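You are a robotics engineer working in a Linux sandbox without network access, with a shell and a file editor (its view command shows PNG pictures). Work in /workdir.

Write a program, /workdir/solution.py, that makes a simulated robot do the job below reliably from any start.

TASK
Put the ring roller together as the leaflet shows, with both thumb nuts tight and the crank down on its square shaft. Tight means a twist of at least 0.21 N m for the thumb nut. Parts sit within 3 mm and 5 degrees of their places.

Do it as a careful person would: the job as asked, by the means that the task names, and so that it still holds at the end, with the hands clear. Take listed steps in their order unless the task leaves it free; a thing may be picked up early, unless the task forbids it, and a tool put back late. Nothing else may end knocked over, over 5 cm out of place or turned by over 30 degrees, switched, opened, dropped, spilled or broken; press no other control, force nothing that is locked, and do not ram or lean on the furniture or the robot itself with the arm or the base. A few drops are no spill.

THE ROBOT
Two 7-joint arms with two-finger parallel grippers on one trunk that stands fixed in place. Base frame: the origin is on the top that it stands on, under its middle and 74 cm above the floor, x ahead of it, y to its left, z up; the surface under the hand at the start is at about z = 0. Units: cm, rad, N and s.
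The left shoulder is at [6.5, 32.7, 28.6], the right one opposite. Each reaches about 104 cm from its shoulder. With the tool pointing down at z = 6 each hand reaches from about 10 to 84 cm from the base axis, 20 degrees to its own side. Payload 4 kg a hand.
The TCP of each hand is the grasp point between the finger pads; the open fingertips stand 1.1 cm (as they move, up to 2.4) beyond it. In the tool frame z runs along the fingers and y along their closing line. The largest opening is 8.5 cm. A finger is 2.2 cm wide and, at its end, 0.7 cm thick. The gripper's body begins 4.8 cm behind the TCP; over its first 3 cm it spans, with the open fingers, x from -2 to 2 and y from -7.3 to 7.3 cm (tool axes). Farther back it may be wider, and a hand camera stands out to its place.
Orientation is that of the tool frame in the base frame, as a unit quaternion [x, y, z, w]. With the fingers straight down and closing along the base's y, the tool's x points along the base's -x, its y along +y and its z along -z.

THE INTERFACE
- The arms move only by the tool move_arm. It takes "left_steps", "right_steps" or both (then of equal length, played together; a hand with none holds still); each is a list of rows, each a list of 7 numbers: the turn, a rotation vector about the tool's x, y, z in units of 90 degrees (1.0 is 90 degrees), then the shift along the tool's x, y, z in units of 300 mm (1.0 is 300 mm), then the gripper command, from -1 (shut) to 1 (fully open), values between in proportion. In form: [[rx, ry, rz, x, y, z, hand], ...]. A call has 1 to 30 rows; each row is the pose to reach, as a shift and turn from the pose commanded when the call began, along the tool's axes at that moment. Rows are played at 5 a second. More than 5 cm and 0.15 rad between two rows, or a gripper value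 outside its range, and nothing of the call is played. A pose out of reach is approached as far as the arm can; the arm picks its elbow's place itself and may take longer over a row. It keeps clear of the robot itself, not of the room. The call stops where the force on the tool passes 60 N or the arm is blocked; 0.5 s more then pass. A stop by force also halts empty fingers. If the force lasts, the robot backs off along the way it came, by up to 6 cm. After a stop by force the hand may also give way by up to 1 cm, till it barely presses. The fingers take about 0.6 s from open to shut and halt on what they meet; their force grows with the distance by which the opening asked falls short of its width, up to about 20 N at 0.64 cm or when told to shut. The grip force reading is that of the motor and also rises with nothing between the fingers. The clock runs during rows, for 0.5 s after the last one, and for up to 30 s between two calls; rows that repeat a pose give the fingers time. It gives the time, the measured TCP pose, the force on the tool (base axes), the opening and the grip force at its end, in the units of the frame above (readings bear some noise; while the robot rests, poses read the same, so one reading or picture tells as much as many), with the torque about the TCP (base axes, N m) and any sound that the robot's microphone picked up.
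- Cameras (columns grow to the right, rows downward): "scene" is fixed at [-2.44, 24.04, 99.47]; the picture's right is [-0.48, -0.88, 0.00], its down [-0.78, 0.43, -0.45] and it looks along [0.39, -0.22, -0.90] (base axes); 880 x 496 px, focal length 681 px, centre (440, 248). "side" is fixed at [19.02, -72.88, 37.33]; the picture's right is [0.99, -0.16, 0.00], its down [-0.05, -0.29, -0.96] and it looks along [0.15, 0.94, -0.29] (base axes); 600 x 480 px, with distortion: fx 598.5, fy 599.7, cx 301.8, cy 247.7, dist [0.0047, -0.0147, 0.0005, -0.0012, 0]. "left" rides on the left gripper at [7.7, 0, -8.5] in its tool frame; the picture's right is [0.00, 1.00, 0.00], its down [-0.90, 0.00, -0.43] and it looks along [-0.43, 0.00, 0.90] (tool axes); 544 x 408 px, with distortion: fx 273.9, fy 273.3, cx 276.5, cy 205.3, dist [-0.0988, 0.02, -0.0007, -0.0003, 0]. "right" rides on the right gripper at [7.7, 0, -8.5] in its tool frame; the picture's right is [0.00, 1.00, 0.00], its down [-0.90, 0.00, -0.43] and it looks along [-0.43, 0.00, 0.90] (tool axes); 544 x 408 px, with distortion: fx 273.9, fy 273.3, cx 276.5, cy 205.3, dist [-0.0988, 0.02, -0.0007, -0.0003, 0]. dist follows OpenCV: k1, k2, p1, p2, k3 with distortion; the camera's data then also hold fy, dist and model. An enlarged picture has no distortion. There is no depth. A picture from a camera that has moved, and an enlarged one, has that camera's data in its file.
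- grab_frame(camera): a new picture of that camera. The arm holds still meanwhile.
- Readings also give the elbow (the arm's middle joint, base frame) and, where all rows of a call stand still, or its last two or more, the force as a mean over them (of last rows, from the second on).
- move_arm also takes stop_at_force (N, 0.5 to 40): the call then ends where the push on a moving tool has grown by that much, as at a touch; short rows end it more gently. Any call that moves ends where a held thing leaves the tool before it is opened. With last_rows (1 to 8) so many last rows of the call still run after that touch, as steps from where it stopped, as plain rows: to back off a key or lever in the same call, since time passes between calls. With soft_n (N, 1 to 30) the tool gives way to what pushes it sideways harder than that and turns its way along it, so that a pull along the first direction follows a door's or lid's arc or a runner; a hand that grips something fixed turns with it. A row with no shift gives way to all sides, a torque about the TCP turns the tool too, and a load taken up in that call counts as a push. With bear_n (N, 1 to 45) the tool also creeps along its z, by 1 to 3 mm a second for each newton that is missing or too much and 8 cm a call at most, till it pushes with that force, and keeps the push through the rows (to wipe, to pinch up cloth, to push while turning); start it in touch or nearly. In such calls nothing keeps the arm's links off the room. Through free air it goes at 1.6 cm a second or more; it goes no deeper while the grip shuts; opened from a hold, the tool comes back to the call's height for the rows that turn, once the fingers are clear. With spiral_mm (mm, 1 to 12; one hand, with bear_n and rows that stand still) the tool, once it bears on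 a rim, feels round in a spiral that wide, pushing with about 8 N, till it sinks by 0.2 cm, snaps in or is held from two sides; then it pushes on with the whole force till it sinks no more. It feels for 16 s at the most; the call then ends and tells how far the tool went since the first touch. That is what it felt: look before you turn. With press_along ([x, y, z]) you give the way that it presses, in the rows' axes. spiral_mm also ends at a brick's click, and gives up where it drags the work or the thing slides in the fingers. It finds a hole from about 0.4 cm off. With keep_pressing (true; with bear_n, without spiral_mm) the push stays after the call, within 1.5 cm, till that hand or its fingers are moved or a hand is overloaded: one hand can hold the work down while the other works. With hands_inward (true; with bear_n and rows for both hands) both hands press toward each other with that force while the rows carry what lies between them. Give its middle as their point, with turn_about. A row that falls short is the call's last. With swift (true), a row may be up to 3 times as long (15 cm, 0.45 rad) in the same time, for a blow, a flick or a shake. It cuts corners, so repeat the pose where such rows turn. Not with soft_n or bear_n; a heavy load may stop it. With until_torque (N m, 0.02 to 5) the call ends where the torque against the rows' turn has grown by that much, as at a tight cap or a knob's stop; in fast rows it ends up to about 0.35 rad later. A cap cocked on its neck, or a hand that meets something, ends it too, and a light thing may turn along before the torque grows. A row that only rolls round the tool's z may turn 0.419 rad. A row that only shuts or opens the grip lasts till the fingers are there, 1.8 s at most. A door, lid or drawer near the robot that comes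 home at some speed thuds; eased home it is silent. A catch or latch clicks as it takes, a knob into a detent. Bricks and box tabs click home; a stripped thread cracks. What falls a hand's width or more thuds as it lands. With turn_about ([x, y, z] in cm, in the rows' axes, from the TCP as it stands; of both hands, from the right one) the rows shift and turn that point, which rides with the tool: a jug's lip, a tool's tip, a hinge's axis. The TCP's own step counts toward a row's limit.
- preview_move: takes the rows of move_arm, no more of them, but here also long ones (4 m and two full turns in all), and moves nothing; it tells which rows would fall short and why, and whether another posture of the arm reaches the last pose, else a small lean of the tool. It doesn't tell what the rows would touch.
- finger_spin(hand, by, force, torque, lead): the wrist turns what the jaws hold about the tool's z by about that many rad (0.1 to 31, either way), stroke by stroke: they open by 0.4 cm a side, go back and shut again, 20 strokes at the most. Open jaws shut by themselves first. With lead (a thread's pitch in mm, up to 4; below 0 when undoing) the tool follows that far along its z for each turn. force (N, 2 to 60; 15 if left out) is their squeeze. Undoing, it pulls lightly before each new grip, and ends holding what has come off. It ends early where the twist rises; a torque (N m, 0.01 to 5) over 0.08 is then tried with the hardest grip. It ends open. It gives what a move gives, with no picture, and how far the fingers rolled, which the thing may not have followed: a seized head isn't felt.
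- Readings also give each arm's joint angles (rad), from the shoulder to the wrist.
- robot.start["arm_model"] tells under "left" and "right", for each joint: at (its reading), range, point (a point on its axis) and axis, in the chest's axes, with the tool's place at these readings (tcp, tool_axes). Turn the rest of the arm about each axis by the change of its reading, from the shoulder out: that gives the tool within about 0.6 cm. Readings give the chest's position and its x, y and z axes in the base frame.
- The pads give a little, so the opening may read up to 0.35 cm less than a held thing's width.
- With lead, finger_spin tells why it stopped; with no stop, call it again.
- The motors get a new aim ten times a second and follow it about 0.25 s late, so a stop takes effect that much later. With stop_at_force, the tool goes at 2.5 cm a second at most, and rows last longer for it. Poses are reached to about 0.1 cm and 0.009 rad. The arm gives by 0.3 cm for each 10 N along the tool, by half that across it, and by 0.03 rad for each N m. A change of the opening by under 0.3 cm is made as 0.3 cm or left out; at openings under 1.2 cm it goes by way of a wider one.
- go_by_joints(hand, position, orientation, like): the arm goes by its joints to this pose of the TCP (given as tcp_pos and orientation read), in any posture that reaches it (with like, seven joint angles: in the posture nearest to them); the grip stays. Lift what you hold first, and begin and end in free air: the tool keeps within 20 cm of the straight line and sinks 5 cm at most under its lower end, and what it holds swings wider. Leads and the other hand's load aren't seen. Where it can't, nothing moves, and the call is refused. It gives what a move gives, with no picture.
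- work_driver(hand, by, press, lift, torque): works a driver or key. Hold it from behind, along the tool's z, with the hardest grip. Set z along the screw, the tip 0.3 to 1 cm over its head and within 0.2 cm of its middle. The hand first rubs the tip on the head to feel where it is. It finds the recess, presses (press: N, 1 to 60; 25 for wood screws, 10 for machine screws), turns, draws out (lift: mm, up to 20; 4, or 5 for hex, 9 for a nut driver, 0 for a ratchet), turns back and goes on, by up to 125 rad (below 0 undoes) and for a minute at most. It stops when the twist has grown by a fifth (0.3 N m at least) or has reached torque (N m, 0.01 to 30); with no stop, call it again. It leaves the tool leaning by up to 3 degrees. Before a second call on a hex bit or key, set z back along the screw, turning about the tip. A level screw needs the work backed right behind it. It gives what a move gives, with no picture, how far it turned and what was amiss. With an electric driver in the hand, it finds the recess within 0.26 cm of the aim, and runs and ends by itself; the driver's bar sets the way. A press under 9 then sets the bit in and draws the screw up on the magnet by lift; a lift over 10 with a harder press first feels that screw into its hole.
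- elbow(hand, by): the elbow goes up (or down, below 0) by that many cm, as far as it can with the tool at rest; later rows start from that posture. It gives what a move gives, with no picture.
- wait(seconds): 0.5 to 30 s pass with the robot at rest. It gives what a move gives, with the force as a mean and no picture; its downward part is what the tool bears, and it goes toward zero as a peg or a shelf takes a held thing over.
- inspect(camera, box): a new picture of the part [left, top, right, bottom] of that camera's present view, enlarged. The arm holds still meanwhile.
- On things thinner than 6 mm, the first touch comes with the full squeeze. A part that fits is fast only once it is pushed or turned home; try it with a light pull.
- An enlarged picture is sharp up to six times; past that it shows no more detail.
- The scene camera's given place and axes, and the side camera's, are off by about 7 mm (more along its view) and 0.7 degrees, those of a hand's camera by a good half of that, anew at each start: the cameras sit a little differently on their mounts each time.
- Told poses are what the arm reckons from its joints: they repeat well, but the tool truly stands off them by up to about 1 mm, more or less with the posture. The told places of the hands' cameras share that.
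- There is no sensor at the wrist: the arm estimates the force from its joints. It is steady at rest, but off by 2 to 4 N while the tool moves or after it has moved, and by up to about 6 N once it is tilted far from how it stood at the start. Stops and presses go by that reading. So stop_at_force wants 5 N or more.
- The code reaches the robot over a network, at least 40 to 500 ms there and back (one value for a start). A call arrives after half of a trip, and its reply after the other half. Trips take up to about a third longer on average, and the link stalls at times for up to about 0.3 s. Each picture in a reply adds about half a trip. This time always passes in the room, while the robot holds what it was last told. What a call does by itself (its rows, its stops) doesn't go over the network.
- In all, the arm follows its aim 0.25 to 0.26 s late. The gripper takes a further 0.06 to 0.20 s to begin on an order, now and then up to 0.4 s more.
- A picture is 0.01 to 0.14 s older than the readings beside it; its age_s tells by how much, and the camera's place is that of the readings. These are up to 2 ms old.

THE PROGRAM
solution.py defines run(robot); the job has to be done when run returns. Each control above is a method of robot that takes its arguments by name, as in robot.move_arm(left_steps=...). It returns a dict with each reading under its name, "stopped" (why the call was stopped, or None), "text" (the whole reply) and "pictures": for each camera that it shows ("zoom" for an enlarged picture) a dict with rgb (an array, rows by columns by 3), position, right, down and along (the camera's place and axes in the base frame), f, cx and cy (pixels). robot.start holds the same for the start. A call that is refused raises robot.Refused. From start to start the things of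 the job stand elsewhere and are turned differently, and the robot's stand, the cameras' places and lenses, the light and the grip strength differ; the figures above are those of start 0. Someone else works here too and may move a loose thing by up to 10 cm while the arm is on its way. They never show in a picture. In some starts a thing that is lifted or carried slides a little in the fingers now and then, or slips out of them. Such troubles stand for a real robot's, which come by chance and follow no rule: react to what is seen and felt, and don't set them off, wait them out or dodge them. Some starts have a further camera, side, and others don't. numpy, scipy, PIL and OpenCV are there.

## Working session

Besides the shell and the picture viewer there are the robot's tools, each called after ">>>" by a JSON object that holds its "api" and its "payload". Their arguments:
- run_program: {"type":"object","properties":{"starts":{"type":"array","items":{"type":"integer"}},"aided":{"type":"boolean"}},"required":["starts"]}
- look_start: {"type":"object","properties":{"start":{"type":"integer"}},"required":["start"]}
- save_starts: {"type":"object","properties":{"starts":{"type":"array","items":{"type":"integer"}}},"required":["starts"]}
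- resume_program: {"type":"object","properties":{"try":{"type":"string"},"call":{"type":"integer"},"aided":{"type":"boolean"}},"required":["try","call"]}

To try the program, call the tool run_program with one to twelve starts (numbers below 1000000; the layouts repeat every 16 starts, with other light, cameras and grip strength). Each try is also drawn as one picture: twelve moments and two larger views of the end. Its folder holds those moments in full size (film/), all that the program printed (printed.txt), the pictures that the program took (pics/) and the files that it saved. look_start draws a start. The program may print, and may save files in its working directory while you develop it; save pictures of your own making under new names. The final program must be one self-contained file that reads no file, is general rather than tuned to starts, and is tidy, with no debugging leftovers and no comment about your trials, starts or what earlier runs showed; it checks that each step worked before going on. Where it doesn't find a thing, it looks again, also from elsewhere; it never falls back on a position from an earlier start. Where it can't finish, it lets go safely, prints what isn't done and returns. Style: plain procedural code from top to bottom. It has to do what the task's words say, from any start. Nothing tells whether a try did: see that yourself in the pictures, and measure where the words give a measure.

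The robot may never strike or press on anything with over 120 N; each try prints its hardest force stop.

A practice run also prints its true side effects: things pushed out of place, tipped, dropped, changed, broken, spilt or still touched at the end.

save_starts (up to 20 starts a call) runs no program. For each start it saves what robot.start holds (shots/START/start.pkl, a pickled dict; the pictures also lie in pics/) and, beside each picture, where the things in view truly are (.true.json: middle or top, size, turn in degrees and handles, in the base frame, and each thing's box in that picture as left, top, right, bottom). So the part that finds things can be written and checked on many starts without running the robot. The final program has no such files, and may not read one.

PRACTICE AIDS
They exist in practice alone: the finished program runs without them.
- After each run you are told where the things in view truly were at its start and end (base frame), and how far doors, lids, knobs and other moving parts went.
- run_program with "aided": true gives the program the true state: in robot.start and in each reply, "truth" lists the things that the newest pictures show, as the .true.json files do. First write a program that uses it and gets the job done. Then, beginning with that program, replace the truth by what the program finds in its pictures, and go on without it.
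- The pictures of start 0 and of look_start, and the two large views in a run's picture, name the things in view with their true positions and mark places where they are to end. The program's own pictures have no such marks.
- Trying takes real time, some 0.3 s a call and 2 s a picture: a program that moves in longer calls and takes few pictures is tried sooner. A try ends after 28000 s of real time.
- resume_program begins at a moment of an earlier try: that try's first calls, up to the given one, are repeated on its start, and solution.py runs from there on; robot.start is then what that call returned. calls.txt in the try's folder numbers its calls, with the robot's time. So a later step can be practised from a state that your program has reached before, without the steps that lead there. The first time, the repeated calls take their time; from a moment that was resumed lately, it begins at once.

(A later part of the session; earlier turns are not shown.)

```bash
cd /workdir; wc -l src/*.py; cat dev/build.sh; cat dev/cfg.json; cat src/00_header.py src/10_frames.py src/20_shapes.py src/21_things.py src/22_robot.py
```

```text
   20 src/00_header.py
   45 src/10_frames.py
   67 src/20_shapes.py
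   69 src/21_things.py
   63 src/22_robot.py
  110 src/30_views.py
  203 src/40_fit.py
  164 src/50_find.py
  188 src/60_motion.py
  185 src/70_survey.py
  151 src/80_plan.py
  367 src/90_steps.py
 1632 total
#!/bin/bash
# build.sh -> solution.py (final); build.sh dev [extra.py] -> with the dev hook appended
cd /workdir
cat src/*.py > dev/lib.py
if [ "$1" = dev ]; then cat dev/lib.py dev/hook.py $2 > solution.py; elif [ "$1" = final ]; then cp dev/lib.py solution.py; fi
{}
"""Puts the ring roller together: bushes, grooved rollers, drive roller, bridge, thumb nuts and crank.

Lengths are in cm, and a place is a 4 x 4 pose in the base frame. Every thing has a model made of convex
pieces, which is laid over the pictures to measure it and drawn into a height map to keep clear of it.
All that is known about the room and the robot is kept in one dict, called world.
"""
from contextlib import suppress
from functools import cache
from itertools import product

import cv2
import numpy as np
from numpy.linalg import inv, norm
from scipy.optimize import least_squares
from scipy.spatial import ConvexHull
from scipy.spatial.transform import Rotation

HANDS = ("left", "right")


# ---------------------------------------------------------------- poses

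def pose(position=(0, 0, 0), rotation=np.eye(3)):
    matrix = np.eye(4)
    matrix[:3, :3], matrix[:3, 3] = rotation, position
    return matrix


def turn(axis, degrees):
    return twist(np.r_[np.eye(3)["xyz".index(axis)] * np.radians(degrees), 0, 0, 0])


def twist(vector):
    """The pose given by a rotation vector followed by a shift."""
    return pose(vector[3:], cv2.Rodrigues(np.array(vector[:3], float))[0])


def untwist(matrix):
    return np.r_[Rotation.from_matrix(matrix[:3, :3]).as_rotvec(), matrix[:3, 3]]


def raised(matrix, height):
    return pose((0, 0, height)) @ matrix


def carried(matrix, points):
    return np.asarray(points) @ matrix[:3, :3].T + matrix[:3, 3]


def heading(matrix):
    return np.degrees(np.arctan2(matrix[1, 0], matrix[0, 0]))


def tilt(matrix):
    return np.degrees(np.arccos(np.clip(matrix[2, 2], -1, 1)))


def ramp(value, low, high):
    return np.clip((value - low) / (high - low), 0, 1)


def unit(vectors):
    return vectors / (norm(vectors, axis=-1, keepdims=True) + 1e-12)


# ---------------------------------------------------------------- shapes

PAINTS = ("green", "steel", "dark", "bronze", "yellow", "red", "wood", "hole")


def edge_marks(start, end, first_normal, second_normal, spacing):
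    """Points along an edge: place, direction, the normals of both faces, and the length each stands for."""
    length = norm(end - start)
    count = max(1, round(length / spacing))
    return [np.r_[start + (end - start) * (k + 0.5) / count, (end - start) / length, first_normal, second_normal,
                  length / count] for k in range(count)]


def solid(paint, corners, spacing=0.3):
    """A convex piece of a thing."""
    hull = ConvexHull(corners)
    normals = hull.equations[:, :3]
    marks = []
    for face, neighbours in enumerate(hull.neighbors):
        for corner, other in enumerate(neighbours):
            if other > face and normals[face] @ normals[other] < 0.9999:
                ends = hull.points[np.delete(hull.simplices[face], corner)]
                marks += edge_marks(*ends, normals[face], normals[other], spacing)
    middle = hull.points.mean(0)
    return dict(paint=paint, corners=hull.points[hull.vertices], marks=np.array(marks), middle=middle,
                radius=norm(hull.points - middle, axis=1).max(), planes=np.unique(hull.equations.round(5), axis=0))


def ring(radius, z, x=0.0, y=0.0, sides=32):
    """A level polygon whose mean radius is the given one; four sides give a square of that half width."""
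    angles = (np.arange(sides) + 0.5) * 2 * np.pi / sides
    radius *= np.sqrt(2) if sides == 4 else 2 / (1 + np.cos(np.pi / sides))
    return np.c_[x + radius * np.cos(angles), y + radius * np.sin(angles), np.full(sides, z)]


def lathe(paint, profile, x=0.0, y=0.0, sides=32):
    return solid(paint, np.vstack([ring(radius, z, x, y, sides) for radius, z in profile]))


def block(paint, xs, ys, zs, spacing=0.3):
    return solid(paint, list(product(xs, ys, zs)), spacing)


def model(solids, holes=(), blur=0.04):
    """A thing's shape: convex pieces, rims of holes as (corners, 1 if it opens upward else -1), and its edges' blur."""
    marks = [piece["marks"] for piece in solids]
    for corners, side in holes:
        facing = np.array([0.0, 0.0, side])
        marks.append(np.vstack([edge_marks(a, b, facing, facing, 0.2)
                                for a, b in zip(corners, np.roll(corners, 1, axis=0))]))
    paints = [PAINTS.index(piece["paint"]) for piece in solids] + [PAINTS.index("hole")] * len(holes)
    corners = np.vstack([piece["corners"] for piece in solids])
    middle = (corners.min(0) + corners.max(0)) / 2
    return dict(solids=solids, holes=holes, marks=np.vstack(marks), corners=corners, middle=middle, blur=blur,
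                paints=np.repeat(paints, [len(m) for m in marks]), radius=norm(corners - middle, axis=1).max())


def touches(shape, points, margin):
    """Whether any of these points, given in the shape's frame, lies in it or within the margin of it."""
    return any(((points @ piece["planes"][:, :3].T + piece["planes"][:, 3]).max(1) < margin).any()
               for piece in shape["solids"])


def middle_of(thing):
    return carried(thing["place"], thing["shape"]["middle"])


# ---------------------------------------------------------------- the things

PLATE_TOP = 2.0
POSTS = ((-3.0, 4.5), (-3.0, -4.5))
SHAFT = (3.4, 0.0)
BOLTS = tuple(product((-5.4, 5.4), (-9.4, 9.4)))
LEAFLET_LEAN = 0.49
ROUND_PARTS = ("bush", "roller", "drive", "nut")
PARTS = ROUND_PARTS + ("bridge", "crank")

SHAPES = dict(
    plate=model([block("green", (-7, 7), (-11, 11), (0, PLATE_TOP), 0.5)]
                + [lathe("steel", [(0.6, PLATE_TOP), (0.6, 6.35), (0.5, 6.5)], *at, 20) for at in POSTS]
                + [lathe("steel", [(0.5, 6.5), (0.5, 7.25), (0.4, 7.45)], *at, 20) for at in POSTS]
                + [lathe("steel", [(1.0, PLATE_TOP), (1.0, 2.15), (0.6, 2.55)], *at, 20) for at in BOLTS],
                [(ring(0.84, PLATE_TOP, *SHAFT), 1)]),
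    bush=model([lathe("bronze", [(1.45, 0), (1.45, 0.3)]), lathe("bronze", [(1.0, 0.3), (1.0, 3.25), (0.88, 3.5)])],
               [(ring(0.64, 3.5), 1), (ring(0.64, 0), -1)]),
    roller=model([lathe("steel", [(2.4, 0), (2.5, 0.1), (2.5, 0.6), (2.25, 0.68)]),
                  lathe("steel", [(2.25, 0.68), (2.25, 2.32)]),
                  lathe("steel", [(2.4, 3), (2.5, 2.9), (2.5, 2.4), (2.25, 2.32)])],
                 [(ring(1.08, 3), 1), (ring(1.08, 0), -1)], 0.07),
    drive=model([lathe("steel", [(0.65, 0), (0.8, 0.2), (0.8, 1.5)]), lathe("steel", [(1.2, 1.5), (1.2, 1.8)]),
                 lathe("steel", [(2.4, 1.8), (2.5, 1.9), (2.5, 4.7), (2.4, 4.8)]),
                 lathe("steel", [(0.8, 4.8), (0.8, 6.05)]),
                 lathe("steel", [(0.55, 6.05), (0.55, 8.55), (0.39, 8.9)], sides=4)], blur=0.07),
    bridge=model([block("yellow", (-1.5, 1.5), (-6.2, 6.2), (0, 1)), block("yellow", (1.45, 8.2), (-1.6, 1.6), (0, 1))],
                 [(ring(radius, z, x, y), 2 * z - 1) for z in (0, 1)
                  for radius, x, y in ((0.66, 0, 4.5), (0.66, 0, -4.5), (0.86, 6.4, 0))]),
    nut=model([lathe("bronze", [(0.9, 0), (0.9, 0.4)]),
               lathe("bronze", [(1.44, 0.4), (1.5, 0.46), (1.5, 1.44), (1.44, 1.5)])],
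              [(ring(0.53, 1.5), 1), (ring(0.53, 0), -1)]),
    crank=model([lathe("red", [(1.4, 0), (1.4, 3.2)]), block("red", (1, 11), (-0.87, 0.87), (2.42, 3.18)),
                 lathe("dark", [(0.57, 3.18), (1.12, 5.1), (1.15, 7.4), (0.86, 7.8)], 10.05)],
                [(ring(0.585, 3.2, sides=4), 1), (ring(0.585, 0, sides=4), -1)]),
    crank_rest=model([block("wood", (-7.5, 7.5), (-2.6, 2.6), (0, 1.2)), block("wood", (4.3, 6.7), (-2, 2), (1.2, 3.6)),
                      lathe("wood", [(0.38, 1.2), (0.38, 2.8)], -4.55, sides=12)]),
    roller_rest=model([block("wood", (-3.6, 3.6), (-3.6, 3.6), (0, 2.2))], [(ring(0.85, 2.2), 1)]),
    leaflet=model([solid("steel", [(x, y, z) for y in (-21.5, 21.5)
                                   for x, z in ((front, 0), (front, 1.9 * front), (front + 2, 1.9 * front + 3.8), (19.3, 0))], 9)
                   for front in range(0, 14, 2)]))


def resting(name, rotation):
    """The pose of a thing that lies on the table, turned like that, with its middle over the origin."""
    shape = SHAPES[name]
    middle = carried(rotation, shape["middle"])
    return pose((-middle[0], -middle[1], -carried(rotation, shape["corners"])[:, 2].min())) @ rotation


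def describe(name, paint, count, stances, spins=(0,)):
    """Stances are (rotation, degrees of heading after which it looks alike); spins are look-alike turns about z."""
    return dict(name=name, shape=SHAPES[name], paint=paint, count=count, spins=spins,
                stances=[(resting(name, rotation), period) for rotation, period in stances])


KINDS = {kind["name"]: kind for kind in (
    describe("plate", "green", 1, [(pose(), 180)], (0, 180)),
    describe("crank", "red", 1, [(turn("y", 14), 360), (pose(), 360), (turn("x", 91), 360), (turn("x", -91), 360),
                                 (turn("y", 153), 360)]),
    describe("bridge", "yellow", 1, [(pose(), 360)]),
    describe("crank_rest", "wood", 1, [(pose(), 180)], (0, 180)),
    describe("roller_rest", "wood", 1, [(pose(), 90)]),
    describe("bush", "bronze", 2, [(pose(), 1), (turn("y", 98.7), 360), (turn("y", 180), 1)]),
    describe("nut", "bronze", 2, [(pose(), 1), (turn("y", 90), 360), (turn("y", 180), 1)]),
    describe("drive", "steel", 1, [(pose(), 1), (turn("y", 90), 360), (turn("y", 46), 360)], (0, 22, 45, 67)),
    describe("roller", "steel", 2, [(pose(), 1), (turn("y", 90), 180)]))}


# ---------------------------------------------------------------- the robot's own shape

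UPPER_ARM, FOREARM, WRIST = 42.08, 31.44, 30.95
OPEN = 8.5
COLUMN = 5.0


def fingertip(width):
    """How far the fingertips stand beyond the TCP at this opening."""
    return np.sqrt(5.7 ** 2 - (width / 2 - 0.6) ** 2) - 3.28


def finger_boxes(width):
    half, tip = width / 2, fingertip(width)
    one = [((-1.1, 1.1), (half, half + 0.7), (tip - 3.7, tip)),
           ((-0.8, 0.8), (half, half + 1.25), (tip - 3.7, tip - 0.6)),
           ((-1.35, 1.35), (half + 0.3, half + 3.0), (tip - 5.5, tip - 3.7))]
    return one + [(xs, (-ys[1], -ys[0]), zs) for xs, ys, zs in one]


def body_boxes(width):
    span = 5.9 + 0.16 * width
    return [((-2, 2), (-4, 4), (-7.8, -4.7)), ((-2, 2), (-span, span), (-9.5, fingertip(width) - 7)),
            ((-5.4, 3.8), (-3.8, 3.8), (-13, -7.8)), ((3.8, 9.8), (-1.6, 1.6), (-12, -8.1)),
            ((-4.6, 7.8), (-4.6, 4.6), (-17, -13)), ((-4.6, 4.6), (-4.6, 4.6), (-35, -17))]


def box_points(boxes, spacing):
    """Points on the faces of these boxes."""
    clouds = []
    for box in boxes:
        grid = np.array(list(product(*(np.linspace(low, high, int((high - low) / spacing) + 2) for low, high in box))))
        clouds.append(grid[((grid == grid.min(0)) | (grid == grid.max(0))).any(1)])
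    return np.vstack(clouds)


@cache
def hand_points(width):
    return np.vstack([box_points(finger_boxes(width), 0.6), box_points(body_boxes(width), 1.2)])


def tool_place(world, hand):
    reading = world["reading"]
    return pose(reading[hand + "_tcp_pos"], Rotation.from_quat(reading[hand + "_orientation"]).as_matrix())


def opening(world, hand):
    return world["reading"][hand + "_gripper_width"]


def robot_balls(world, camera):
    """Balls (x, y, z, radius) that fill the robot, but for the hand that carries this camera."""
    limbs = [((0, 0, 0), (0, 0, 20), 4.5), ((2.5, 0, 5), (-10, 0, 5), 4.0)]
    for hand in HANDS:
        shoulder, tool = world["shoulder"][hand], tool_place(world, hand)
        elbow, wrist = world["reading"][hand + "_elbow"], carried(tool, (0, 0, -WRIST))
        limbs += [(shoulder * (1, 1, 0.1), shoulder, 5.0), (shoulder, elbow, 6.0)]
        if hand != camera:
            limbs += [(elbow, wrist, 6.0), (wrist, carried(tool, (0, 0, -2)), 6.0),
                      (carried(tool, (4, 0, -15)), carried(tool, (8, 0, -10)), 4.5)]
    return np.vstack([np.c_[np.linspace(start, end, 12), np.full(12, radius)] for start, end, radius in limbs])
```

```bash
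cd /workdir; cat src/30_views.py src/40_fit.py
```

```text
# ---------------------------------------------------------------- pictures

def camera_place(picture):
    axes = Rotation.from_matrix(np.c_[picture["right"], picture["down"], picture["along"]]).as_matrix()
    return pose(picture["position"], axes)


def lens_of(picture):
    return dict(f=picture["f"], centre=np.array([picture["cx"], picture["cy"]]), size=picture["rgb"].shape[1::-1])


def project(view, points):
    local = (points - view["place"][:3, 3]) @ view["place"][:3, :3]
    return view["centre"] + view["f"] * local[..., :2] / np.maximum(local[..., 2:], 0.5)


def depth(view, points):
    return (points - view["place"][:3, 3]) @ view["place"][:3, 2]


def on_level(view, pixel, height):
    """The point at this height that the pixel shows."""
    eye, ray = view["place"][:3, 3], view["place"][:3, :3] @ np.r_[(pixel - view["centre"]) / view["f"], 1]
    return eye + ray * (height - eye[2]) / min(ray[2], -0.05)


def pick_pixels(image, pixels, outside=0):
    columns, rows = np.floor(pixels).astype(int).T
    inside = (columns >= 0) & (columns < image.shape[1]) & (rows >= 0) & (rows < image.shape[0])
    return np.where(inside, image[rows * inside, columns * inside], outside).T


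def fill_hull(image, pixels, value):
    hull = cv2.convexHull((np.clip(pixels - 0.5, -20000, 20000) * 16).astype(np.int32))
    cv2.fillConvexPoly(image, hull, value, cv2.LINE_8, 4)


def grown(image, radius):
    size = 2 * round(radius) + 1
    return cv2.dilate(image, cv2.getStructuringElement(cv2.MORPH_ELLIPSE, (size, size)))


def painted(view, shape, place):
    """The thing drawn as this view would show it: one more than the number of the paint, or 0 beside it."""
    labels = np.zeros(view["size"][::-1], np.uint8)
    eye = carried(inv(place), view["place"][:3, 3])
    for piece in sorted(shape["solids"], key=lambda piece: norm(piece["middle"] - eye) + 3 * piece["radius"])[::-1]:
        corners = carried(place, piece["corners"])
        if depth(view, corners).max() > 1:
            fill_hull(labels, project(view, corners), PAINTS.index(piece["paint"]) + 1)
    for corners, side in shape["holes"]:
        if side * (eye[2] - corners[0, 2]) > 0:
            fill_hull(labels, project(view, carried(place, corners)), len(PAINTS))
    return labels


def paint_maps(colour):
    """How well each pixel matches each paint, from its colour against that of the table."""
    redder, greener, lighter = np.moveaxis(colour, 2, 0)
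    warmer = 0.45 * redder + 0.89 * greener
    green = ramp(0.4 * np.minimum(greener, 0) - redder, 0.08, 0.24)
    red = ramp(redder - 0.6 * np.maximum(greener, 0), 0.2, 0.5)
    rich, gold = ramp(greener, 0.28, 0.5), ramp(greener - 4 * redder, -0.15, 0.15)
    grey, black = ramp(-warmer, 0.04, 0.11), ramp(-lighter, 0.9, 1.3) * ramp(warmer, 0.08, -0.02)
    return dict(green=green, red=red, yellow=rich * gold * (1 - green), bronze=rich * (1 - gold) * (1 - red),
                wood=ramp(warmer, 0.07, 0.15) * ramp(redder, 0.04, 0.1) * (1 - rich) * (1 - red),
                steel=np.maximum(grey, black) * (1 - green),
                dark=np.maximum(grey * ramp(-lighter, -0.1, 0.4), black) * (1 - green))


def make_view(world, camera, picture):
    """A picture with its camera's true place, its paints, and masks of what the robot hides in it."""
    rgb = cv2.GaussianBlur(picture["rgb"].astype(np.float32), (0, 0), 0.8)
    told = camera_place(picture)
    view = dict(lens_of(picture), told=told, place=told @ world["mount_error"][camera], fingers=[],
                blind=np.zeros(rgb.shape[:2], np.uint8), tones=np.dstack([-2 * np.diff(rgb, axis=2), rgb.mean(2)]))
    for *middle, radius in robot_balls(world, camera):
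        if depth(view, np.array(middle)) > radius:
            ball = middle + radius * np.vstack([ring(1, 0, sides=8)[:, order] for order in ([0, 1, 2], [2, 0, 1], [1, 2, 0])])
            fill_hull(view["blind"], project(view, ball), 1)
    view["covered"] = view["blind"].copy()
    if camera in HANDS:
        width = opening(world, camera)
        fingers = model([block("dark", *box, 9) for box in finger_boxes(width) + body_boxes(width)[:2]])
        view["fingers"] = [dict(shape=fingers, place=tool_place(world, camera))]
        view["covered"] |= grown(painted(view, fingers, tool_place(world, camera)), view["f"] / 50).astype(bool)
    logs = np.log(rgb + 4)
    colour = np.dstack([-np.diff(logs, axis=2), logs.mean(2)])
    if camera not in world["table_colour"]:
        table = project(view, np.array(list(product(range(12, 50), range(-55, 56), [0]))))
        columns, rows = table[pick_pixels(view["covered"], table, 1) == 0].astype(int).T
        world["table_colour"][camera] = np.median(colour[rows, columns] if len(rows) > 200 else np.vstack(colour), axis=0)
    view["paints"] = paint_maps(colour - world["table_colour"][camera])
    return view


def look(world, camera, target=None, radius=None):
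    """A new view from this camera: all it sees, or an enlarged one of the ball round the target."""
    carrier = tool_place(world, camera) if camera in HANDS else pose()
    lens = dict(world["lens"][camera], place=carrier @ world["mount"][camera] @ world["mount_error"][camera])
    size = np.array(lens["size"])
    low, high = np.zeros(2), size
    if target is not None:
        share = np.clip(2 * radius * lens["f"] / max(depth(lens, target), 1) / size[1], 0.17, 1)
        low = np.clip(project(lens, target) - share * size / 2, 0, (1 - share) * size)
        high = low + share * size
    reply = world["robot"].inspect(camera=camera, box=[int(value) for value in (*low, *high)])
    return make_view(world, camera, reply["pictures"]["zoom"])


# ---------------------------------------------------------------- laying a model over a picture

FINE = (("edge", 0.25), ("edge", 0.17), ("edge", 0.11), ("edge", 0.07), ("edge", 0.04))
BY_PAINT = (("paint", 1.2), ("paint", 0.9), ("paint", 0.6), ("paint", 0.4), ("edge", 0.17))
BY_EDGES = (("shift", 1.1), ("shift", 0.5), ("edge", 0.17))
FROM_AFAR = (("paint", 2.5), ("paint", 2.0)) + BY_PAINT
ON_LEVEL = (0.006, 0.006, 0.3, 2, 2, 0.03)
ANY_WAY = (0.3, 0.3, 0.3, 2, 2, 1.5)


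def hidden(shape, points, eye):
    """Which points the shape hides from the eye, all in the shape's frame."""
    result = np.zeros(len(points), bool)
    rays = eye - points
    for piece in shape["solids"]:
        near = norm(np.cross(piece["middle"] - points, rays), axis=1) < piece["radius"] * norm(rays, axis=1)
        normals, offsets = piece["planes"][:, :3].T, piece["planes"][:, 3]
        slopes = rays[near] @ normals
        crossings = -(points[near] @ normals + offsets + 0.015) / np.where(np.abs(slopes) < 1e-9, 1e-9, slopes)
        result[near] |= np.where(slopes < 0, crossings, 0).max(1) < np.where(slopes >= 0, crossings, 1).min(1)
    return result


def visible_marks(view, shape, place, others):
    """The points on a thing's edges that this view would show, and their share of those on its near side."""
    eye = carried(inv(place), view["place"][:3, 3])
    marks = shape["marks"]
    sight = unit(eye - marks[:, :3])
    first, second = (sight * marks[:, 6:9]).sum(1), (sight * marks[:, 9:12]).sum(1)
    outline = (first > 0) != (second > 0)
    hole = shape["paints"] == PAINTS.index("hole")
    crease = (np.minimum(first, second) > 0.1) & (((marks[:, 6:9] * marks[:, 9:12]).sum(1) < 0.87) | hole)
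    chosen = np.flatnonzero(outline | crease)
    chosen = chosen[~hidden(shape, marks[chosen, :3], eye)]
    whole = marks[chosen, 12].sum()
    points = carried(place, marks[chosen, :3])
    shown = (pick_pixels(view["blind"], project(view, points), 1) == 0) & (depth(view, points) > 1)
    for other in view["fingers"] + others:
        back = inv(other["place"])
        shown[shown] = ~hidden(other["shape"], carried(back, points[shown]), carried(back, view["place"][:3, 3]))
    chosen, points = chosen[shown], points[shown]
    pixels = project(view, points)
    along = project(view, points + 0.01 * marks[chosen, 3:6] @ place[:3, :3].T) - pixels
    outward = project(view, points + 0.01 * (marks[chosen, 6:9] + marks[chosen, 9:12]) @ place[:3, :3].T) - pixels
    normals = unit(along[:, ::-1] * (1, -1))
    normals *= np.where((normals * outward).sum(1, keepdims=True) < 0, -1, 1)
    scale = view["f"] / max(depth(view, carried(place, shape["middle"])), 1)
    lengths = marks[chosen, 12] * norm(along, axis=1) * 100 / scale
    return dict(points=points, pixels=pixels, normals=normals, scale=scale, paints=shape["paints"][chosen],
                lengths=lengths, weights=lengths * (0.3 + 0.7 * outline + 1.7 * hole)[chosen], outline=outline[chosen],
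                share=marks[chosen, 12].sum() / max(whole, 1e-6))


def across(image, marks, steps, aside=0.0):
    """The image's values along each mark's normal."""
    normals = marks["normals"]
    pixels = (marks["pixels"] + aside * normals[:, ::-1] * (1, -1))[:, None] + steps[:, None] * normals[:, None]
    return cv2.remap(image, (pixels - 0.5).astype(np.float32), None, cv2.INTER_LINEAR, borderMode=cv2.BORDER_REPLICATE)


def edges_across(view, marks, reach):
    """For each pixel along each mark's normal: how clear an edge lies there, and its exact offset."""
    steps = np.arange(-int(reach) - 2, int(reach) + 3)
    tones = np.mean([across(view["tones"], marks, steps, aside) for aside in (-1.5, 0, 1.5)], axis=0)
    slope = norm(np.gradient(tones, axis=1), axis=2) / (tones[..., 2].mean(1, keepdims=True) + 20)
    before, at, after = slope[:, :-2], slope[:, 1:-1], slope[:, 2:]
    between = np.clip(0.5 * (before - after) / (before - 2 * at + after - 1e-9), -0.5, 0.5)
    return ((at >= before) & (at > after)) * at ** 2 / (at ** 2 + 0.03 ** 2), steps[1:-1] + between


def edge_offsets(view, marks, reach):
    """How many pixels beside each mark the picture has its edge, and how clear that edge is."""
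    clear, offsets = edges_across(view, marks, 2.5 * reach)
    best = np.arange(len(clear)), (clear * np.exp(-0.5 * (offsets / reach) ** 2)).argmax(1)
    return offsets[best], clear[best]


def shift_offsets(view, marks, reach):
    """The offsets that come of shifting all the marks together to where most of them lie on edges."""
    clear = cv2.GaussianBlur(edges_across(view, marks, 1.5 * reach)[0], (2 * int(reach / 4) + 3, 1), reach / 14 + 0.5)
    offsets = marks["normals"] @ np.transpose(list(product(np.linspace(-reach, reach, 25), repeat=2)))
    votes = np.take_along_axis(clear, np.round(offsets).astype(int) + clear.shape[1] // 2, axis=1)
    return offsets[:, (marks["weights"] @ votes).argmax()], 3 * np.ones(len(clear))


def paint_offsets(view, marks, reach, labels, unknown):
    """How many pixels of its paint the picture has too many at each mark of the outline."""
    steps = np.linspace(-reach, reach, 21)
    drawn = across(labels.astype(np.float32), marks, steps)
    known = (across(unknown, marks, steps) == 0) & (drawn % 1 == 0)
    offsets = np.zeros(len(drawn))
    for paint in set(marks["paints"][marks["outline"]]):
        seen = across(view["paints"][PAINTS[paint]], marks, steps)
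        excess = (seen - (drawn == paint + 1)) * known * np.isin(drawn, (0, paint + 1))
        offsets[marks["paints"] == paint] = excess.sum(1)[marks["paints"] == paint] * reach / 10
    return offsets, (marks["outline"] & (drawn[:, 13] != marks["paints"] + 1)) * known.mean(1)


def in_line(view, shape, place, others):
    """Those of the others that may overlap the thing in this view."""
    def cone(shape, place):
        ray = carried(place, shape["middle"]) - view["place"][:3, 3]
        return unit(ray), np.arcsin(min((shape["radius"] + 1) / norm(ray), 1))

    ray, half = cone(shape, place)
    cones = [cone(other["shape"], other["place"]) for other in others]
    return [other for other, (its_ray, its_half) in zip(others, cones) if ray @ its_ray > np.cos(half + its_half)]


def unknown_pixels(view, others, shape):
    """Where the robot or another thing could hide this shape or pass for it; the plate's green cannot."""
    unknown = view["covered"].copy()
    for other in others:
        labels = painted(view, other["shape"], other["place"])
        unknown |= labels > (other["shape"] is SHAPES["plate"] and shape is not SHAPES["plate"])
    return unknown


def fit(view, shape, place, spread, stages, others=(), axes=np.eye(3)):
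    """The place near the given one at which the model matches the view best.

    The spread says how far it may turn about, and shift along, each of the axes.
    """
    start, others = place, in_line(view, shape, place, others)
    to_axes = np.kron(np.eye(2), axes.T) / np.array(spread)[:, None]
    stiffness = to_axes.T @ to_axes
    unknown = unknown_pixels(view, others, shape) if stages[0][0] == "paint" else None
    for cue, reach in stages:
        marks = visible_marks(view, shape, place, others)
        if len(marks["points"]) < 10:
            break
        reach = max(max(reach, shape["blur"]) * marks["scale"], 1.2)
        if cue == "paint":
            offsets, weights = paint_offsets(view, marks, reach, painted(view, shape, place), unknown)
        else:
            offsets, weights = (edge_offsets if cue == "edge" else shift_offsets)(view, marks, reach)
        middle = carried(place, shape["middle"])
        shifts = np.stack([((project(view, marks["points"] + 0.01 * axis) - marks["pixels"]) * marks["normals"]).sum(1)
                           for axis in np.eye(3)], axis=1) * 100
        slopes = np.c_[np.cross(marks["points"] - middle, shifts), shifts]
        gone = np.r_[untwist(place @ inv(start))[:3], middle - carried(start, shape["middle"])]
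        step = np.zeros(6)
        for _ in range(4):
            trust = 2 * weights * marks["lengths"] / (reach ** 2 + 3 * (offsets - slopes @ step) ** 2)
            step = np.linalg.solve(slopes.T @ (trust[:, None] * slopes) + stiffness,
                                   slopes.T @ (trust * offsets) - stiffness @ gone)
        place = pose(middle) @ twist(step) @ pose(-middle) @ place
    return place


def paint_match(view, shape, place, others):
    """How much more of the thing's main paint there is inside its outline than just outside."""
    labels = painted(view, shape, place)
    left, top, width, height = cv2.boundingRect(labels)
    if not width:
        return 0.0
    area = np.s_[max(top - 9, 0):top + height + 9, max(left - 9, 0):left + width + 9]
    labels, known = labels[area], unknown_pixels(view, others, shape)[area] == 0
    main = np.bincount(labels.ravel(), minlength=len(PAINTS) + 1)[1:-1].argmax()
    paint = view["paints"][PAINTS[main]][area]
    margin = min(0.5 * view["f"] / max(depth(view, place[:3, 3]), 1), 9)
    inside, beside = (labels == main + 1) & known, (grown(labels, margin) > 0) & (labels == 0) & known
    return max(paint[inside].sum() / (inside.sum() + 1) - paint[beside].sum() / (beside.sum() + 1), 0)


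def edge_match(view, shape, place, others):
    """How well the model's edges lie on the picture's (0 to 1), and how much of the thing is in sight."""
    marks = visible_marks(view, shape, place, others)
    if len(marks["points"]) < 10:
        return 0.0, 0.0
    reach = max(shape["blur"] * marks["scale"], 0.8)
    offsets, clear = edge_offsets(view, marks, reach)
    return np.average(np.sqrt(clear) * np.exp(-0.5 * (offsets / reach) ** 2), weights=marks["weights"]), marks["share"]


def sighting(view, name, place, others):
    """What is kept about a thing: where it is, how well that matches the view, and how closely it was seen."""
    shape = SHAPES[name]
    others = in_line(view, shape, place, others)
    edges, share = edge_match(view, shape, place, others)
    return dict(kind=name, shape=shape, place=place, share=share, seated=False,
                quality=edges * (0.25 + 0.75 * paint_match(view, shape, place, others)) ** 0.3,
                scale=view["f"] / max(depth(view, place[:3, 3]), 1))


def measure(view, name, place, spread, others, ways=(BY_PAINT, BY_EDGES)):
    """The best sighting of the thing near this place, over its look-alike turns and these ways of fitting."""
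    shape, spins = SHAPES[name], KINDS[name]["spins"]
    others = in_line(view, shape, place, others)
    sightings = []
    for stages in ways:
        near = fit(view, shape, place, spread, stages, others)
        near = max((near @ turn("z", spin) for spin in spins), key=lambda spun: edge_match(view, shape, spun, others)[0])
        sightings.append(sighting(view, name, fit(view, shape, near, spread, FINE[1:], others), others))
        if sightings[-1]["quality"] > 0.75:
            break
    return best_of(sightings)


def best_of(sightings):
    return max(sightings, key=lambda seen: seen["quality"])
```

```bash
cd /workdir; cat src/50_find.py src/60_motion.py
```

```text
# ---------------------------------------------------------------- finding things

FOUND = 0.5
SMALL_PAINTS = ("red", "yellow", "wood", "bronze", "steel")


def window(view, low, size, shrink):
    """The camera that shows this part of the view, shrunk."""
    return dict(place=view["place"], f=view["f"] * shrink, centre=(view["centre"] - low) * shrink,
                size=tuple(np.maximum(np.round(size * shrink), 1).astype(int).tolist()))


def guesses(view, kind, stances, box, unknown, level):
    """The likeliest place of such a thing at a patch of its paint, with a score, for each way it may lie."""
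    shape = kind["shape"]
    middle = on_level(view, box[:2] + box[2:] / 2, level + 1.5)
    scale = view["f"] / depth(view, middle)
    reach = int(1.25 * shape["radius"] * scale + 0.7 * scale)
    shrink = min(1, 22 / reach + 1.2 / scale)
    low = box[:2] - reach
    area = window(view, low, box[2:] + 2 * reach, shrink)
    warp = np.c_[np.eye(2) * shrink, (0.5 - low) * shrink - 0.5]
    doubt = cv2.warpAffine(unknown.astype(np.float32), warp, area["size"], borderValue=1)
    paints = {piece["paint"] for piece in shape["solids"]}
    seen = {paint: cv2.warpAffine(view["paints"][paint], warp, area["size"]) * (1 - doubt) for paint in paints}
    found = []
    for stance, period in stances:
        for degrees in np.arange(0, period, 10 if shape["radius"] > 5 else 20):
            place = pose((*middle[:2], level)) @ turn("z", degrees) @ stance
            centre = carried(place, shape["middle"])
            labels = painted(window(view, project(view, centre) - reach, np.full(2, 2 * reach), shrink), shape, place)
            beside = ((grown(labels, max(0.6 * scale * shrink, 1)) > 0) & (labels == 0)).astype(np.float32)
            score = -0.8 * cv2.matchTemplate(seen[kind["paint"]], beside, cv2.TM_CCORR) / (beside.sum() + 1)
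            for paint in sorted(paints):
                inside = (labels == PAINTS.index(paint) + 1).astype(np.float32)
                score += (cv2.matchTemplate(seen[paint] + 0.4 * doubt, inside, cv2.TM_CCORR)
                          / (np.count_nonzero(labels % len(PAINTS)) + 1))
            _, best, _, corner = cv2.minMaxLoc(score)
            there = on_level(view, low + reach + np.array(corner) / shrink, centre[2])
            found.append((best, pose(there - centre) @ place))
    return found


def grounded(view, name, place, reach):
    """The place, moved along the line of sight onto the table if the thing is no more than this far above it."""
    gap = carried(place, SHAPES[name]["corners"])[:, 2].min()
    sight = carried(place, SHAPES[name]["middle"]) - view["place"][:3, 3]
    return pose(sight * gap / max(-sight[2], 1)) @ place if gap < reach else place


def levelled(name, place):
    """The place, turned about the thing's middle into one of the ways that it can lie, if it is near to one."""
    up, middle = place[2, :3], SHAPES[name]["middle"]
    nearest = max((stance[2, :3] for stance, _ in KINDS[name]["stances"]), key=lambda its_up: its_up @ up)
    return place @ pose(middle) @ twist(np.r_[np.cross(nearest, up) * (nearest @ up > 0.94), 0, 0, 0]) @ pose(-middle)


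def settle(view, name, place, others):
    """A sighting of such a thing near this place: lying as guessed or, if that fits better, any other way."""
    if name == "plate":
        return measure(view, name, place, (0.015, 0.015, 0.3, 2, 2, 1), others)
    level = measure(view, name, grounded(view, name, levelled(name, place), 3 if name == "crank" else 0.8), ON_LEVEL, others)
    if name != "crank" and (name not in PARTS or not 0.2 < level["quality"] < 0.7):
        return level
    starts = [place, level["place"], levelled(name, place)] if name == "crank" else [place]
    askew = best_of([sighting(view, name, grounded(view, name, measure(view, name, start, ANY_WAY, others)["place"], 0), others)
                     for start in starts])
    return askew if askew["quality"] > level["quality"] + (0.02 if name == "crank" else 0.07) else level


def patches(view, paint, others):
    """Boxes (left, top, width, height) round the patches of this paint on the bench that no thing explains."""
    shape = min((kind["shape"] for kind in KINDS.values() if kind["paint"] == paint), key=lambda shape: shape["radius"])
    free = grown(unknown_pixels(view, others, shape), view["f"] / 200) == 0
    found = []
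    for least in (0.95, 0.5):
        mask = cv2.morphologyEx(np.uint8(free & (view["paints"][paint] > least)), cv2.MORPH_OPEN, np.ones((3, 3), np.uint8))
        for stats in cv2.connectedComponentsWithStats(mask)[2][1:]:
            centre = stats[:2] + stats[2:4] / 2
            point = on_level(view, centre, 1.5)
            area = stats[4] * (depth(view, point) / view["f"]) ** 2 / shape["radius"] ** 2
            new = all(norm(box[:2] + box[2:] / 2 - centre) > 0.25 * box[2:].max() for _, box in found)
            if new and 0.2 < area < 7 and -10 < point[0] < 70 and abs(point[1]) < 80:
                found.append((area * least, stats[:4]))
    return [box for _, box in sorted(found, key=lambda patch: -patch[0])]


def explain(view, paint, box, others):
    """The best sighting of a thing of this paint at a patch: lying as usual, on top of the assembly, or tipped over."""
    kinds = [kind for kind in KINDS.values() if kind["paint"] == paint]
    unknown = unknown_pixels(view, others, kinds[0]["shape"])
    point = on_level(view, box[:2] + box[2:] / 2, 3)
    off_plate = min(((np.abs(carried(inv(other["place"]), point)[:2]) - (7, 11)).max()
                     for other in others if other["kind"] == "plate"), default=np.inf)
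    ground = PLATE_TOP if off_plate < 0 else 0
    best = dict(quality=0, share=0)
    for usual, level in [(True, ground)] + [(True, 6.0)] * int(off_plate < 4) + [(False, ground)]:
        found = []
        for kind in kinds:
            split = 4 if kind["name"] == "crank" else 1
            stances = kind["stances"][:split] if usual else kind["stances"][split:]
            found += [(score, kind["name"], place) for score, place in guesses(view, kind, stances, box, unknown, level)]
        tried = []
        for score, name, place in sorted(found, key=lambda guess: -guess[0]):
            least = max(0.1 if usual else 0.3, max(guess[0] for guess in found) - 0.3)
            if score < least or len(tried) == 4 or best["quality"] > 0.8:
                break
            if all(name != other or norm(untwist(inv(earlier) @ place)[:3]) > 0.6 for other, earlier in tried):
                tried.append((name, place))
                best = best_of([best, settle(view, name, place, others)])
        if best["quality"] > 0.66:
            break
    return best


def printed_on(other, seen):
    """Whether what was seen is only a picture on the leaflet."""
    return other["kind"] == "leaflet" and touches(other["shape"], carried(inv(other["place"]), [middle_of(seen)]), 1)


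def search(view, paints, known):
    """Sightings of things at the patches of these paints that no known thing explains."""
    found = []
    for paint in paints:
        tried = []
        while len(tried) < 6:
            boxes = [box for box in patches(view, paint, known + found)
                     if all(np.abs(box - earlier).max() > 4 for earlier in tried)]
            if not boxes:
                break
            tried.append(boxes[0])
            seen = explain(view, paint, boxes[0], known + found)
            clear = seen["share"] > 0.4 and seen["quality"] > FOUND + 0.25 * (1 - seen["share"])
            if clear and not any(printed_on(other, seen) for other in known):
                found.append(seen)
    return found


def find_leaflet(views):
    """The leaflet, by its three rows of three green pictures on pale paper, or None."""
    green = [(y + dy, up + du) for y, up in product((-13.3, 0, 13.3), (3.3, 11.6, 21.7))
             for dy, du in ((-3, 0), (3, 0.3), (-1.5, -1), (1, -0.7))]
    paper = list(product((-20, -6.7, 6.7, 20), (3, 8, 12, 17, 22))) + list(product((-13.3, 0, 13.3), (0.4, 18, 26)))
    points = np.array([(up * np.sin(LEAFLET_LEAN), y, up * np.cos(LEAFLET_LEAN) + 0.3) for y, up in green + paper])
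    maps = []
    for view in views:
        lean = cv2.GaussianBlur(view["paints"]["green"], (0, 0), view["f"] / 150)
        pale = view["paints"]["steel"] * (1 - view["paints"]["dark"])
        maps.append([(image * (view["covered"] == 0)).astype(np.float32) for image in (lean - 0.2, 0.5 * pale - lean)])
    best, spans = np.array([25.0, 0, 0]), np.array([60.0, 70, 180])
    for steps in ((2.5, 2.5, 10), (0.7, 0.7, 2.5), (0.25, 0.25, 0.8)):
        xs, ys, angles = (np.arange(-span, span + step / 2, step) + at for at, span, step in zip(best, spans, steps))
        shifts = np.array(list(product(xs, ys, [0])))
        scores = np.zeros((len(angles), len(shifts)))
        for (row, degrees), (view, images) in product(enumerate(angles), zip(views, maps)):
            pixels = project(view, shifts[:, None] + carried(turn("z", degrees), points))
            scores[row] += pick_pixels(images[0], pixels[:, :len(green)]).sum(1)
            scores[row] += pick_pixels(images[1], pixels[:, len(green):]).sum(1)
        row, column = np.unravel_index(scores.argmax(), scores.shape)
        best, spans = np.r_[shifts[column, :2], angles[row]], 1.5 * np.array(steps)
    return dict(kind="leaflet", shape=SHAPES["leaflet"], place=pose((*best[:2], 0)) @ turn("z", best[2]), seated=True,
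                quality=scores.max())


# ---------------------------------------------------------------- moving the arms

DOWN = turn("y", 180)
HIGH = 32.5
MAP_CORNER, MAP_CELL, MAP_SIZE = np.array([-40.0, -110.0]), 0.2, (700, 1100)


def joints(world, hand, places):
    """The joint angles that reach these tool places with the elbow up, the third joint at zero left out."""
    places = np.reshape(places, (-1, 4, 4))
    wrist = places[:, :3, 3] - WRIST * places[:, :3, 2] - world["shoulder"][hand]
    span = norm(wrist, axis=1)
    swing = np.arctan2(wrist[:, 1], wrist[:, 0])
    elbow = np.arccos(np.clip((span ** 2 - UPPER_ARM ** 2 - FOREARM ** 2) / (2 * UPPER_ARM * FOREARM), -1, 1))
    lean = np.arccos(wrist[:, 2] / span) - np.arctan2(FOREARM * np.sin(elbow), UPPER_ARM + FOREARM * np.cos(elbow))
    rest = Rotation.from_euler("ZY", np.c_[swing, lean + elbow]).inv().as_matrix() @ places[:, :3, :3] * (-1, -1, 1)
    side = np.where(rest[:, 0, 2] >= 0, 1, -1)
    return np.c_[swing, lean, elbow, np.arctan2(side * rest[:, 1, 2], side * rest[:, 0, 2]),
                 side * np.arccos(np.clip(rest[:, 2, 2], -1, 1)), np.arctan2(side * rest[:, 2, 1], -side * rest[:, 2, 0])]


def tool_axes(angles):
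    forearm = Rotation.from_euler("ZY", np.c_[angles[:, 0], angles[:, 1] + angles[:, 2]])
    return (forearm * Rotation.from_euler("ZYZ", angles[:, 3:] + (0, 0, np.pi))).as_matrix()


def plain_posture(world, hand, place):
    """What the seven joints read when the arm is at this place with its elbow up; the two arms are mirror images."""
    side = np.sign(world["shoulder"][hand][1])
    return np.insert(joints(world, hand, place)[0], 2, 0) * (-side, 1, 0, 1, side, 1, side)


def wound_up(world, hand):
    """By how many rad the arm has strayed from its plain posture."""
    return np.abs(world["reading"][hand + "_joint angles"] - plain_posture(world, hand, tool_place(world, hand))).max()


def strain(world, hand, places):
    """A cost that grows as the arm nears a straight wrist or its joints' limits, and is infinite at those."""
    angles = joints(world, hand, places)
    swing, _, elbow, twisted, bend, roll = np.abs(angles).T
    nearness = np.c_[ramp(swing, 1.6, 2.4), ramp(elbow, 2.2, 2.48), ramp(-elbow, -0.8, -0.3), ramp(bend, 1.6, 1.98),
                     ramp(roll, 1.7, 2.8)]
    costs = 2 * (nearness ** 2).sum(1) + 0.4 * twisted + 3 * ramp(-angles[:, 4], -0.5, 0)
    return np.where(nearness.max(1) < 1, costs, np.inf)


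def feet(world):
    """Where the two arms and the mast stand on the table."""
    return [shoulder[:2] for shoulder in world["shoulder"].values()] + [np.zeros(2)]


def height_map(things, margins, columns=()):
    """Maps of how high the things, the wall and the robot's columns stand, each widened by one of the margins."""
    pieces = [carried(thing["place"], piece["corners"]) for thing in things for piece in thing["shape"]["solids"]]
    pieces += [ring(COLUMN, 45, *at) for at in columns]
    for thing in things:
        if thing["kind"] == "leaflet":
            square = pose(carried(thing["place"], (25, 0, 0))) @ turn("z", 90 * round(heading(thing["place"]) / 90))
            pieces.append(carried(square, list(product((0, 40), (-150, 150), [50]))))
    heights = np.zeros(MAP_SIZE[::-1], np.float32)
    for corners in sorted(pieces, key=lambda corners: corners[:, 2].max()):
        fill_hull(heights, (corners[:, :2] - MAP_CORNER) / MAP_CELL, corners[:, 2].max())
    return [grown(heights, margin / MAP_CELL) for margin in margins]


def sunk(heights, place, points):
    """How far the deepest of these points lies under the height map when carried to this place."""
    points = carried(place, points)
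    return (pick_pixels(heights, (points[:, :2] - MAP_CORNER) / MAP_CELL) - points[:, 2]).max()


def rows_between(start, path, step):
    """The path as evenly spaced places that are near enough together to be rows."""
    places = [start] + list(path)
    legs = [untwist(inv(a) @ b) for a, b in zip(places, places[1:])]
    times = np.cumsum([0] + [max(norm(leg[:3]) / 0.135, norm(leg[3:]) / step, 1e-6) for leg in legs])
    rows = []
    for time in np.linspace(0, times[-1], int(np.ceil(times[-1])) + 1)[1:]:
        k = min(np.searchsorted(times, time, "right"), len(legs)) - 1
        rows.append(places[k] @ twist(legs[k] * (time - times[k]) / (times[k + 1] - times[k])))
    return rows


def steps(world, hand, places):
    back = inv(tool_place(world, hand))
    return [[*(untwist(back @ place) / np.repeat([np.pi / 2, 30], 3)).tolist(), world["grip"][hand]] for place in places]


def set_grip(world, hand, width):
    world["grip"][hand] = float(np.clip(2 * width / OPEN - 1, -1, 1))


def move(world, hand, path, step=4.5, **options):
    """Takes the tool along the path; False if it was stopped, fell short or lost what it held."""
    rows = rows_between(tool_place(world, hand), path, step)
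    while rows:
        now, rows = rows[:22], rows[22:]
        world["reading"] = world["robot"].move_arm(**{hand + "_steps": steps(world, hand, now)}, **options)
        error = untwist(inv(now[-1]) @ tool_place(world, hand))
        if world["reading"]["stopped"] or norm(error[:3]) > 0.06 or norm(error[3:]) > 0.8:
            return False
    return True


def grip(world, hand, width):
    set_grip(world, hand, width)
    move(world, hand, [tool_place(world, hand)])


def eased(needs, slope):
    """The least values along a path that meet the needs and change no faster than the slope."""
    apart = np.abs(np.subtract.outer(np.arange(len(needs)), np.arange(len(needs))))
    return np.maximum((needs - slope * np.maximum(apart - 2, 0)).max(1), 0)


def route(world, hand, start, goal, points):
    """A path of tool places that winds the wrist the short way and takes these tool points clear of everything."""
    angles = joints(world, hand, [start, goal])
    wrists = np.array([carried(place, (0, 0, -WRIST)) for place in (start, goal)]) - world["shoulder"][hand]
    count = int(max(norm(wrists[1] - wrists[0]), norm(goal[:3, 3] - start[:3, 3]), 12 * np.abs(np.diff(angles, axis=0)).max()) / 1.5) + 2
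    line = np.linspace(*wrists, count)
    line[:, :2] *= np.maximum(min(32, *norm(wrists[:, :2], axis=1)) / norm(line[:, :2], axis=1, keepdims=True), 1)
    path = [pose(wrist + world["shoulder"][hand], axes) @ pose((0, 0, WRIST))
            for wrist, axes in zip(line, tool_axes(np.linspace(*angles, count)))]
    for foot in feet(world):
        away = unit(np.array([carried(place, (0, 0, -8))[:2] for place in path]) - foot)
        gaps = [(carried(place, points)[:, :2] - foot) @ np.c_[way, way[::-1] * (1, -1)] for place, way in zip(path, away)]
        needs = np.array([(COLUMN + 3 - gap[np.abs(gap[:, 1]) < COLUMN + 1, 0]).max(initial=0) for gap in gaps])
        needs = np.minimum(needs, 1.5 * np.minimum(np.arange(count), np.arange(count)[::-1]))
        path = [pose((*(way * push), 0)) @ place for place, way, push in zip(path, away, eased(needs, 1))]
    path = [start] + path + [goal]
    heights, = height_map(world["things"], [1.0])
    needs = np.array([min(sunk(np.maximum(heights, 1.5), place, points) + 2.5, 35) for place in path])
    return [raised(place, lift) for place, lift in zip(path, eased(needs, 1.5))] + [goal]


def tool_points(world, hand):
    held = world["held"]
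    if held and held["hand"] == hand:
        return np.vstack([hand_points(held["width"]), carried(inv(held["grasp"]), held["shape"]["marks"][:, :3])])
    return np.vstack([hand_points(OPEN), box_points(finger_boxes(3.0), 1.0) + (0, 0, 1)])


def fly(world, hand, goal):
    return move(world, hand, route(world, hand, tool_place(world, hand), goal, tool_points(world, hand)))


def lift(world, hand):
    """Takes the tool straight up till it is above all things."""
    tool = tool_place(world, hand)
    return tool[2, 3] > HIGH - 2 or move(world, hand, [raised(tool, HIGH - tool[2, 3])])


def park(world, hand):
    """Takes the arm out to its side and, if it has wound itself up, by its joints back into the plain posture."""
    if world["parked"][hand]:
        return
    side = np.sign(world["shoulder"][hand][1])
    place = pose((*world["shoulder"][hand][:2] + (14, 31 * side), HIGH)) @ turn("z", 180 + 65 * side) @ DOWN
    world["parked"][hand] = fly(world, hand, place)
    if wound_up(world, hand) > 1.3 and lift(world, hand):
        with suppress(world["robot"].Refused):
            world["reading"] = world["robot"].go_by_joints(
                hand=hand, position=place[:3, 3].tolist(), like=plain_posture(world, hand, place).tolist(),
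                orientation=Rotation.from_matrix(place[:3, :3]).as_quat().tolist())
            world["parked"][hand] = not world["reading"]["stopped"]


def park_both(world):
    for hand in HANDS:
        park(world, hand)


def travel(world, hand, goal):
    """Takes the tool over the things to a place in free air, the other arm having made way; False if it can't."""
    park(world, HANDS[hand == "left"])
    if wound_up(world, hand) > 2.2 and not world["held"]:
        park(world, hand)
    world["parked"][hand] = False
    arrived = fly(world, hand, goal)
    if not arrived and wound_up(world, hand) > 1.3 and opening(world, hand) > 0.3:
        park(world, hand)
        world["parked"][hand] = False
        arrived = fly(world, hand, goal)
    return arrived
```

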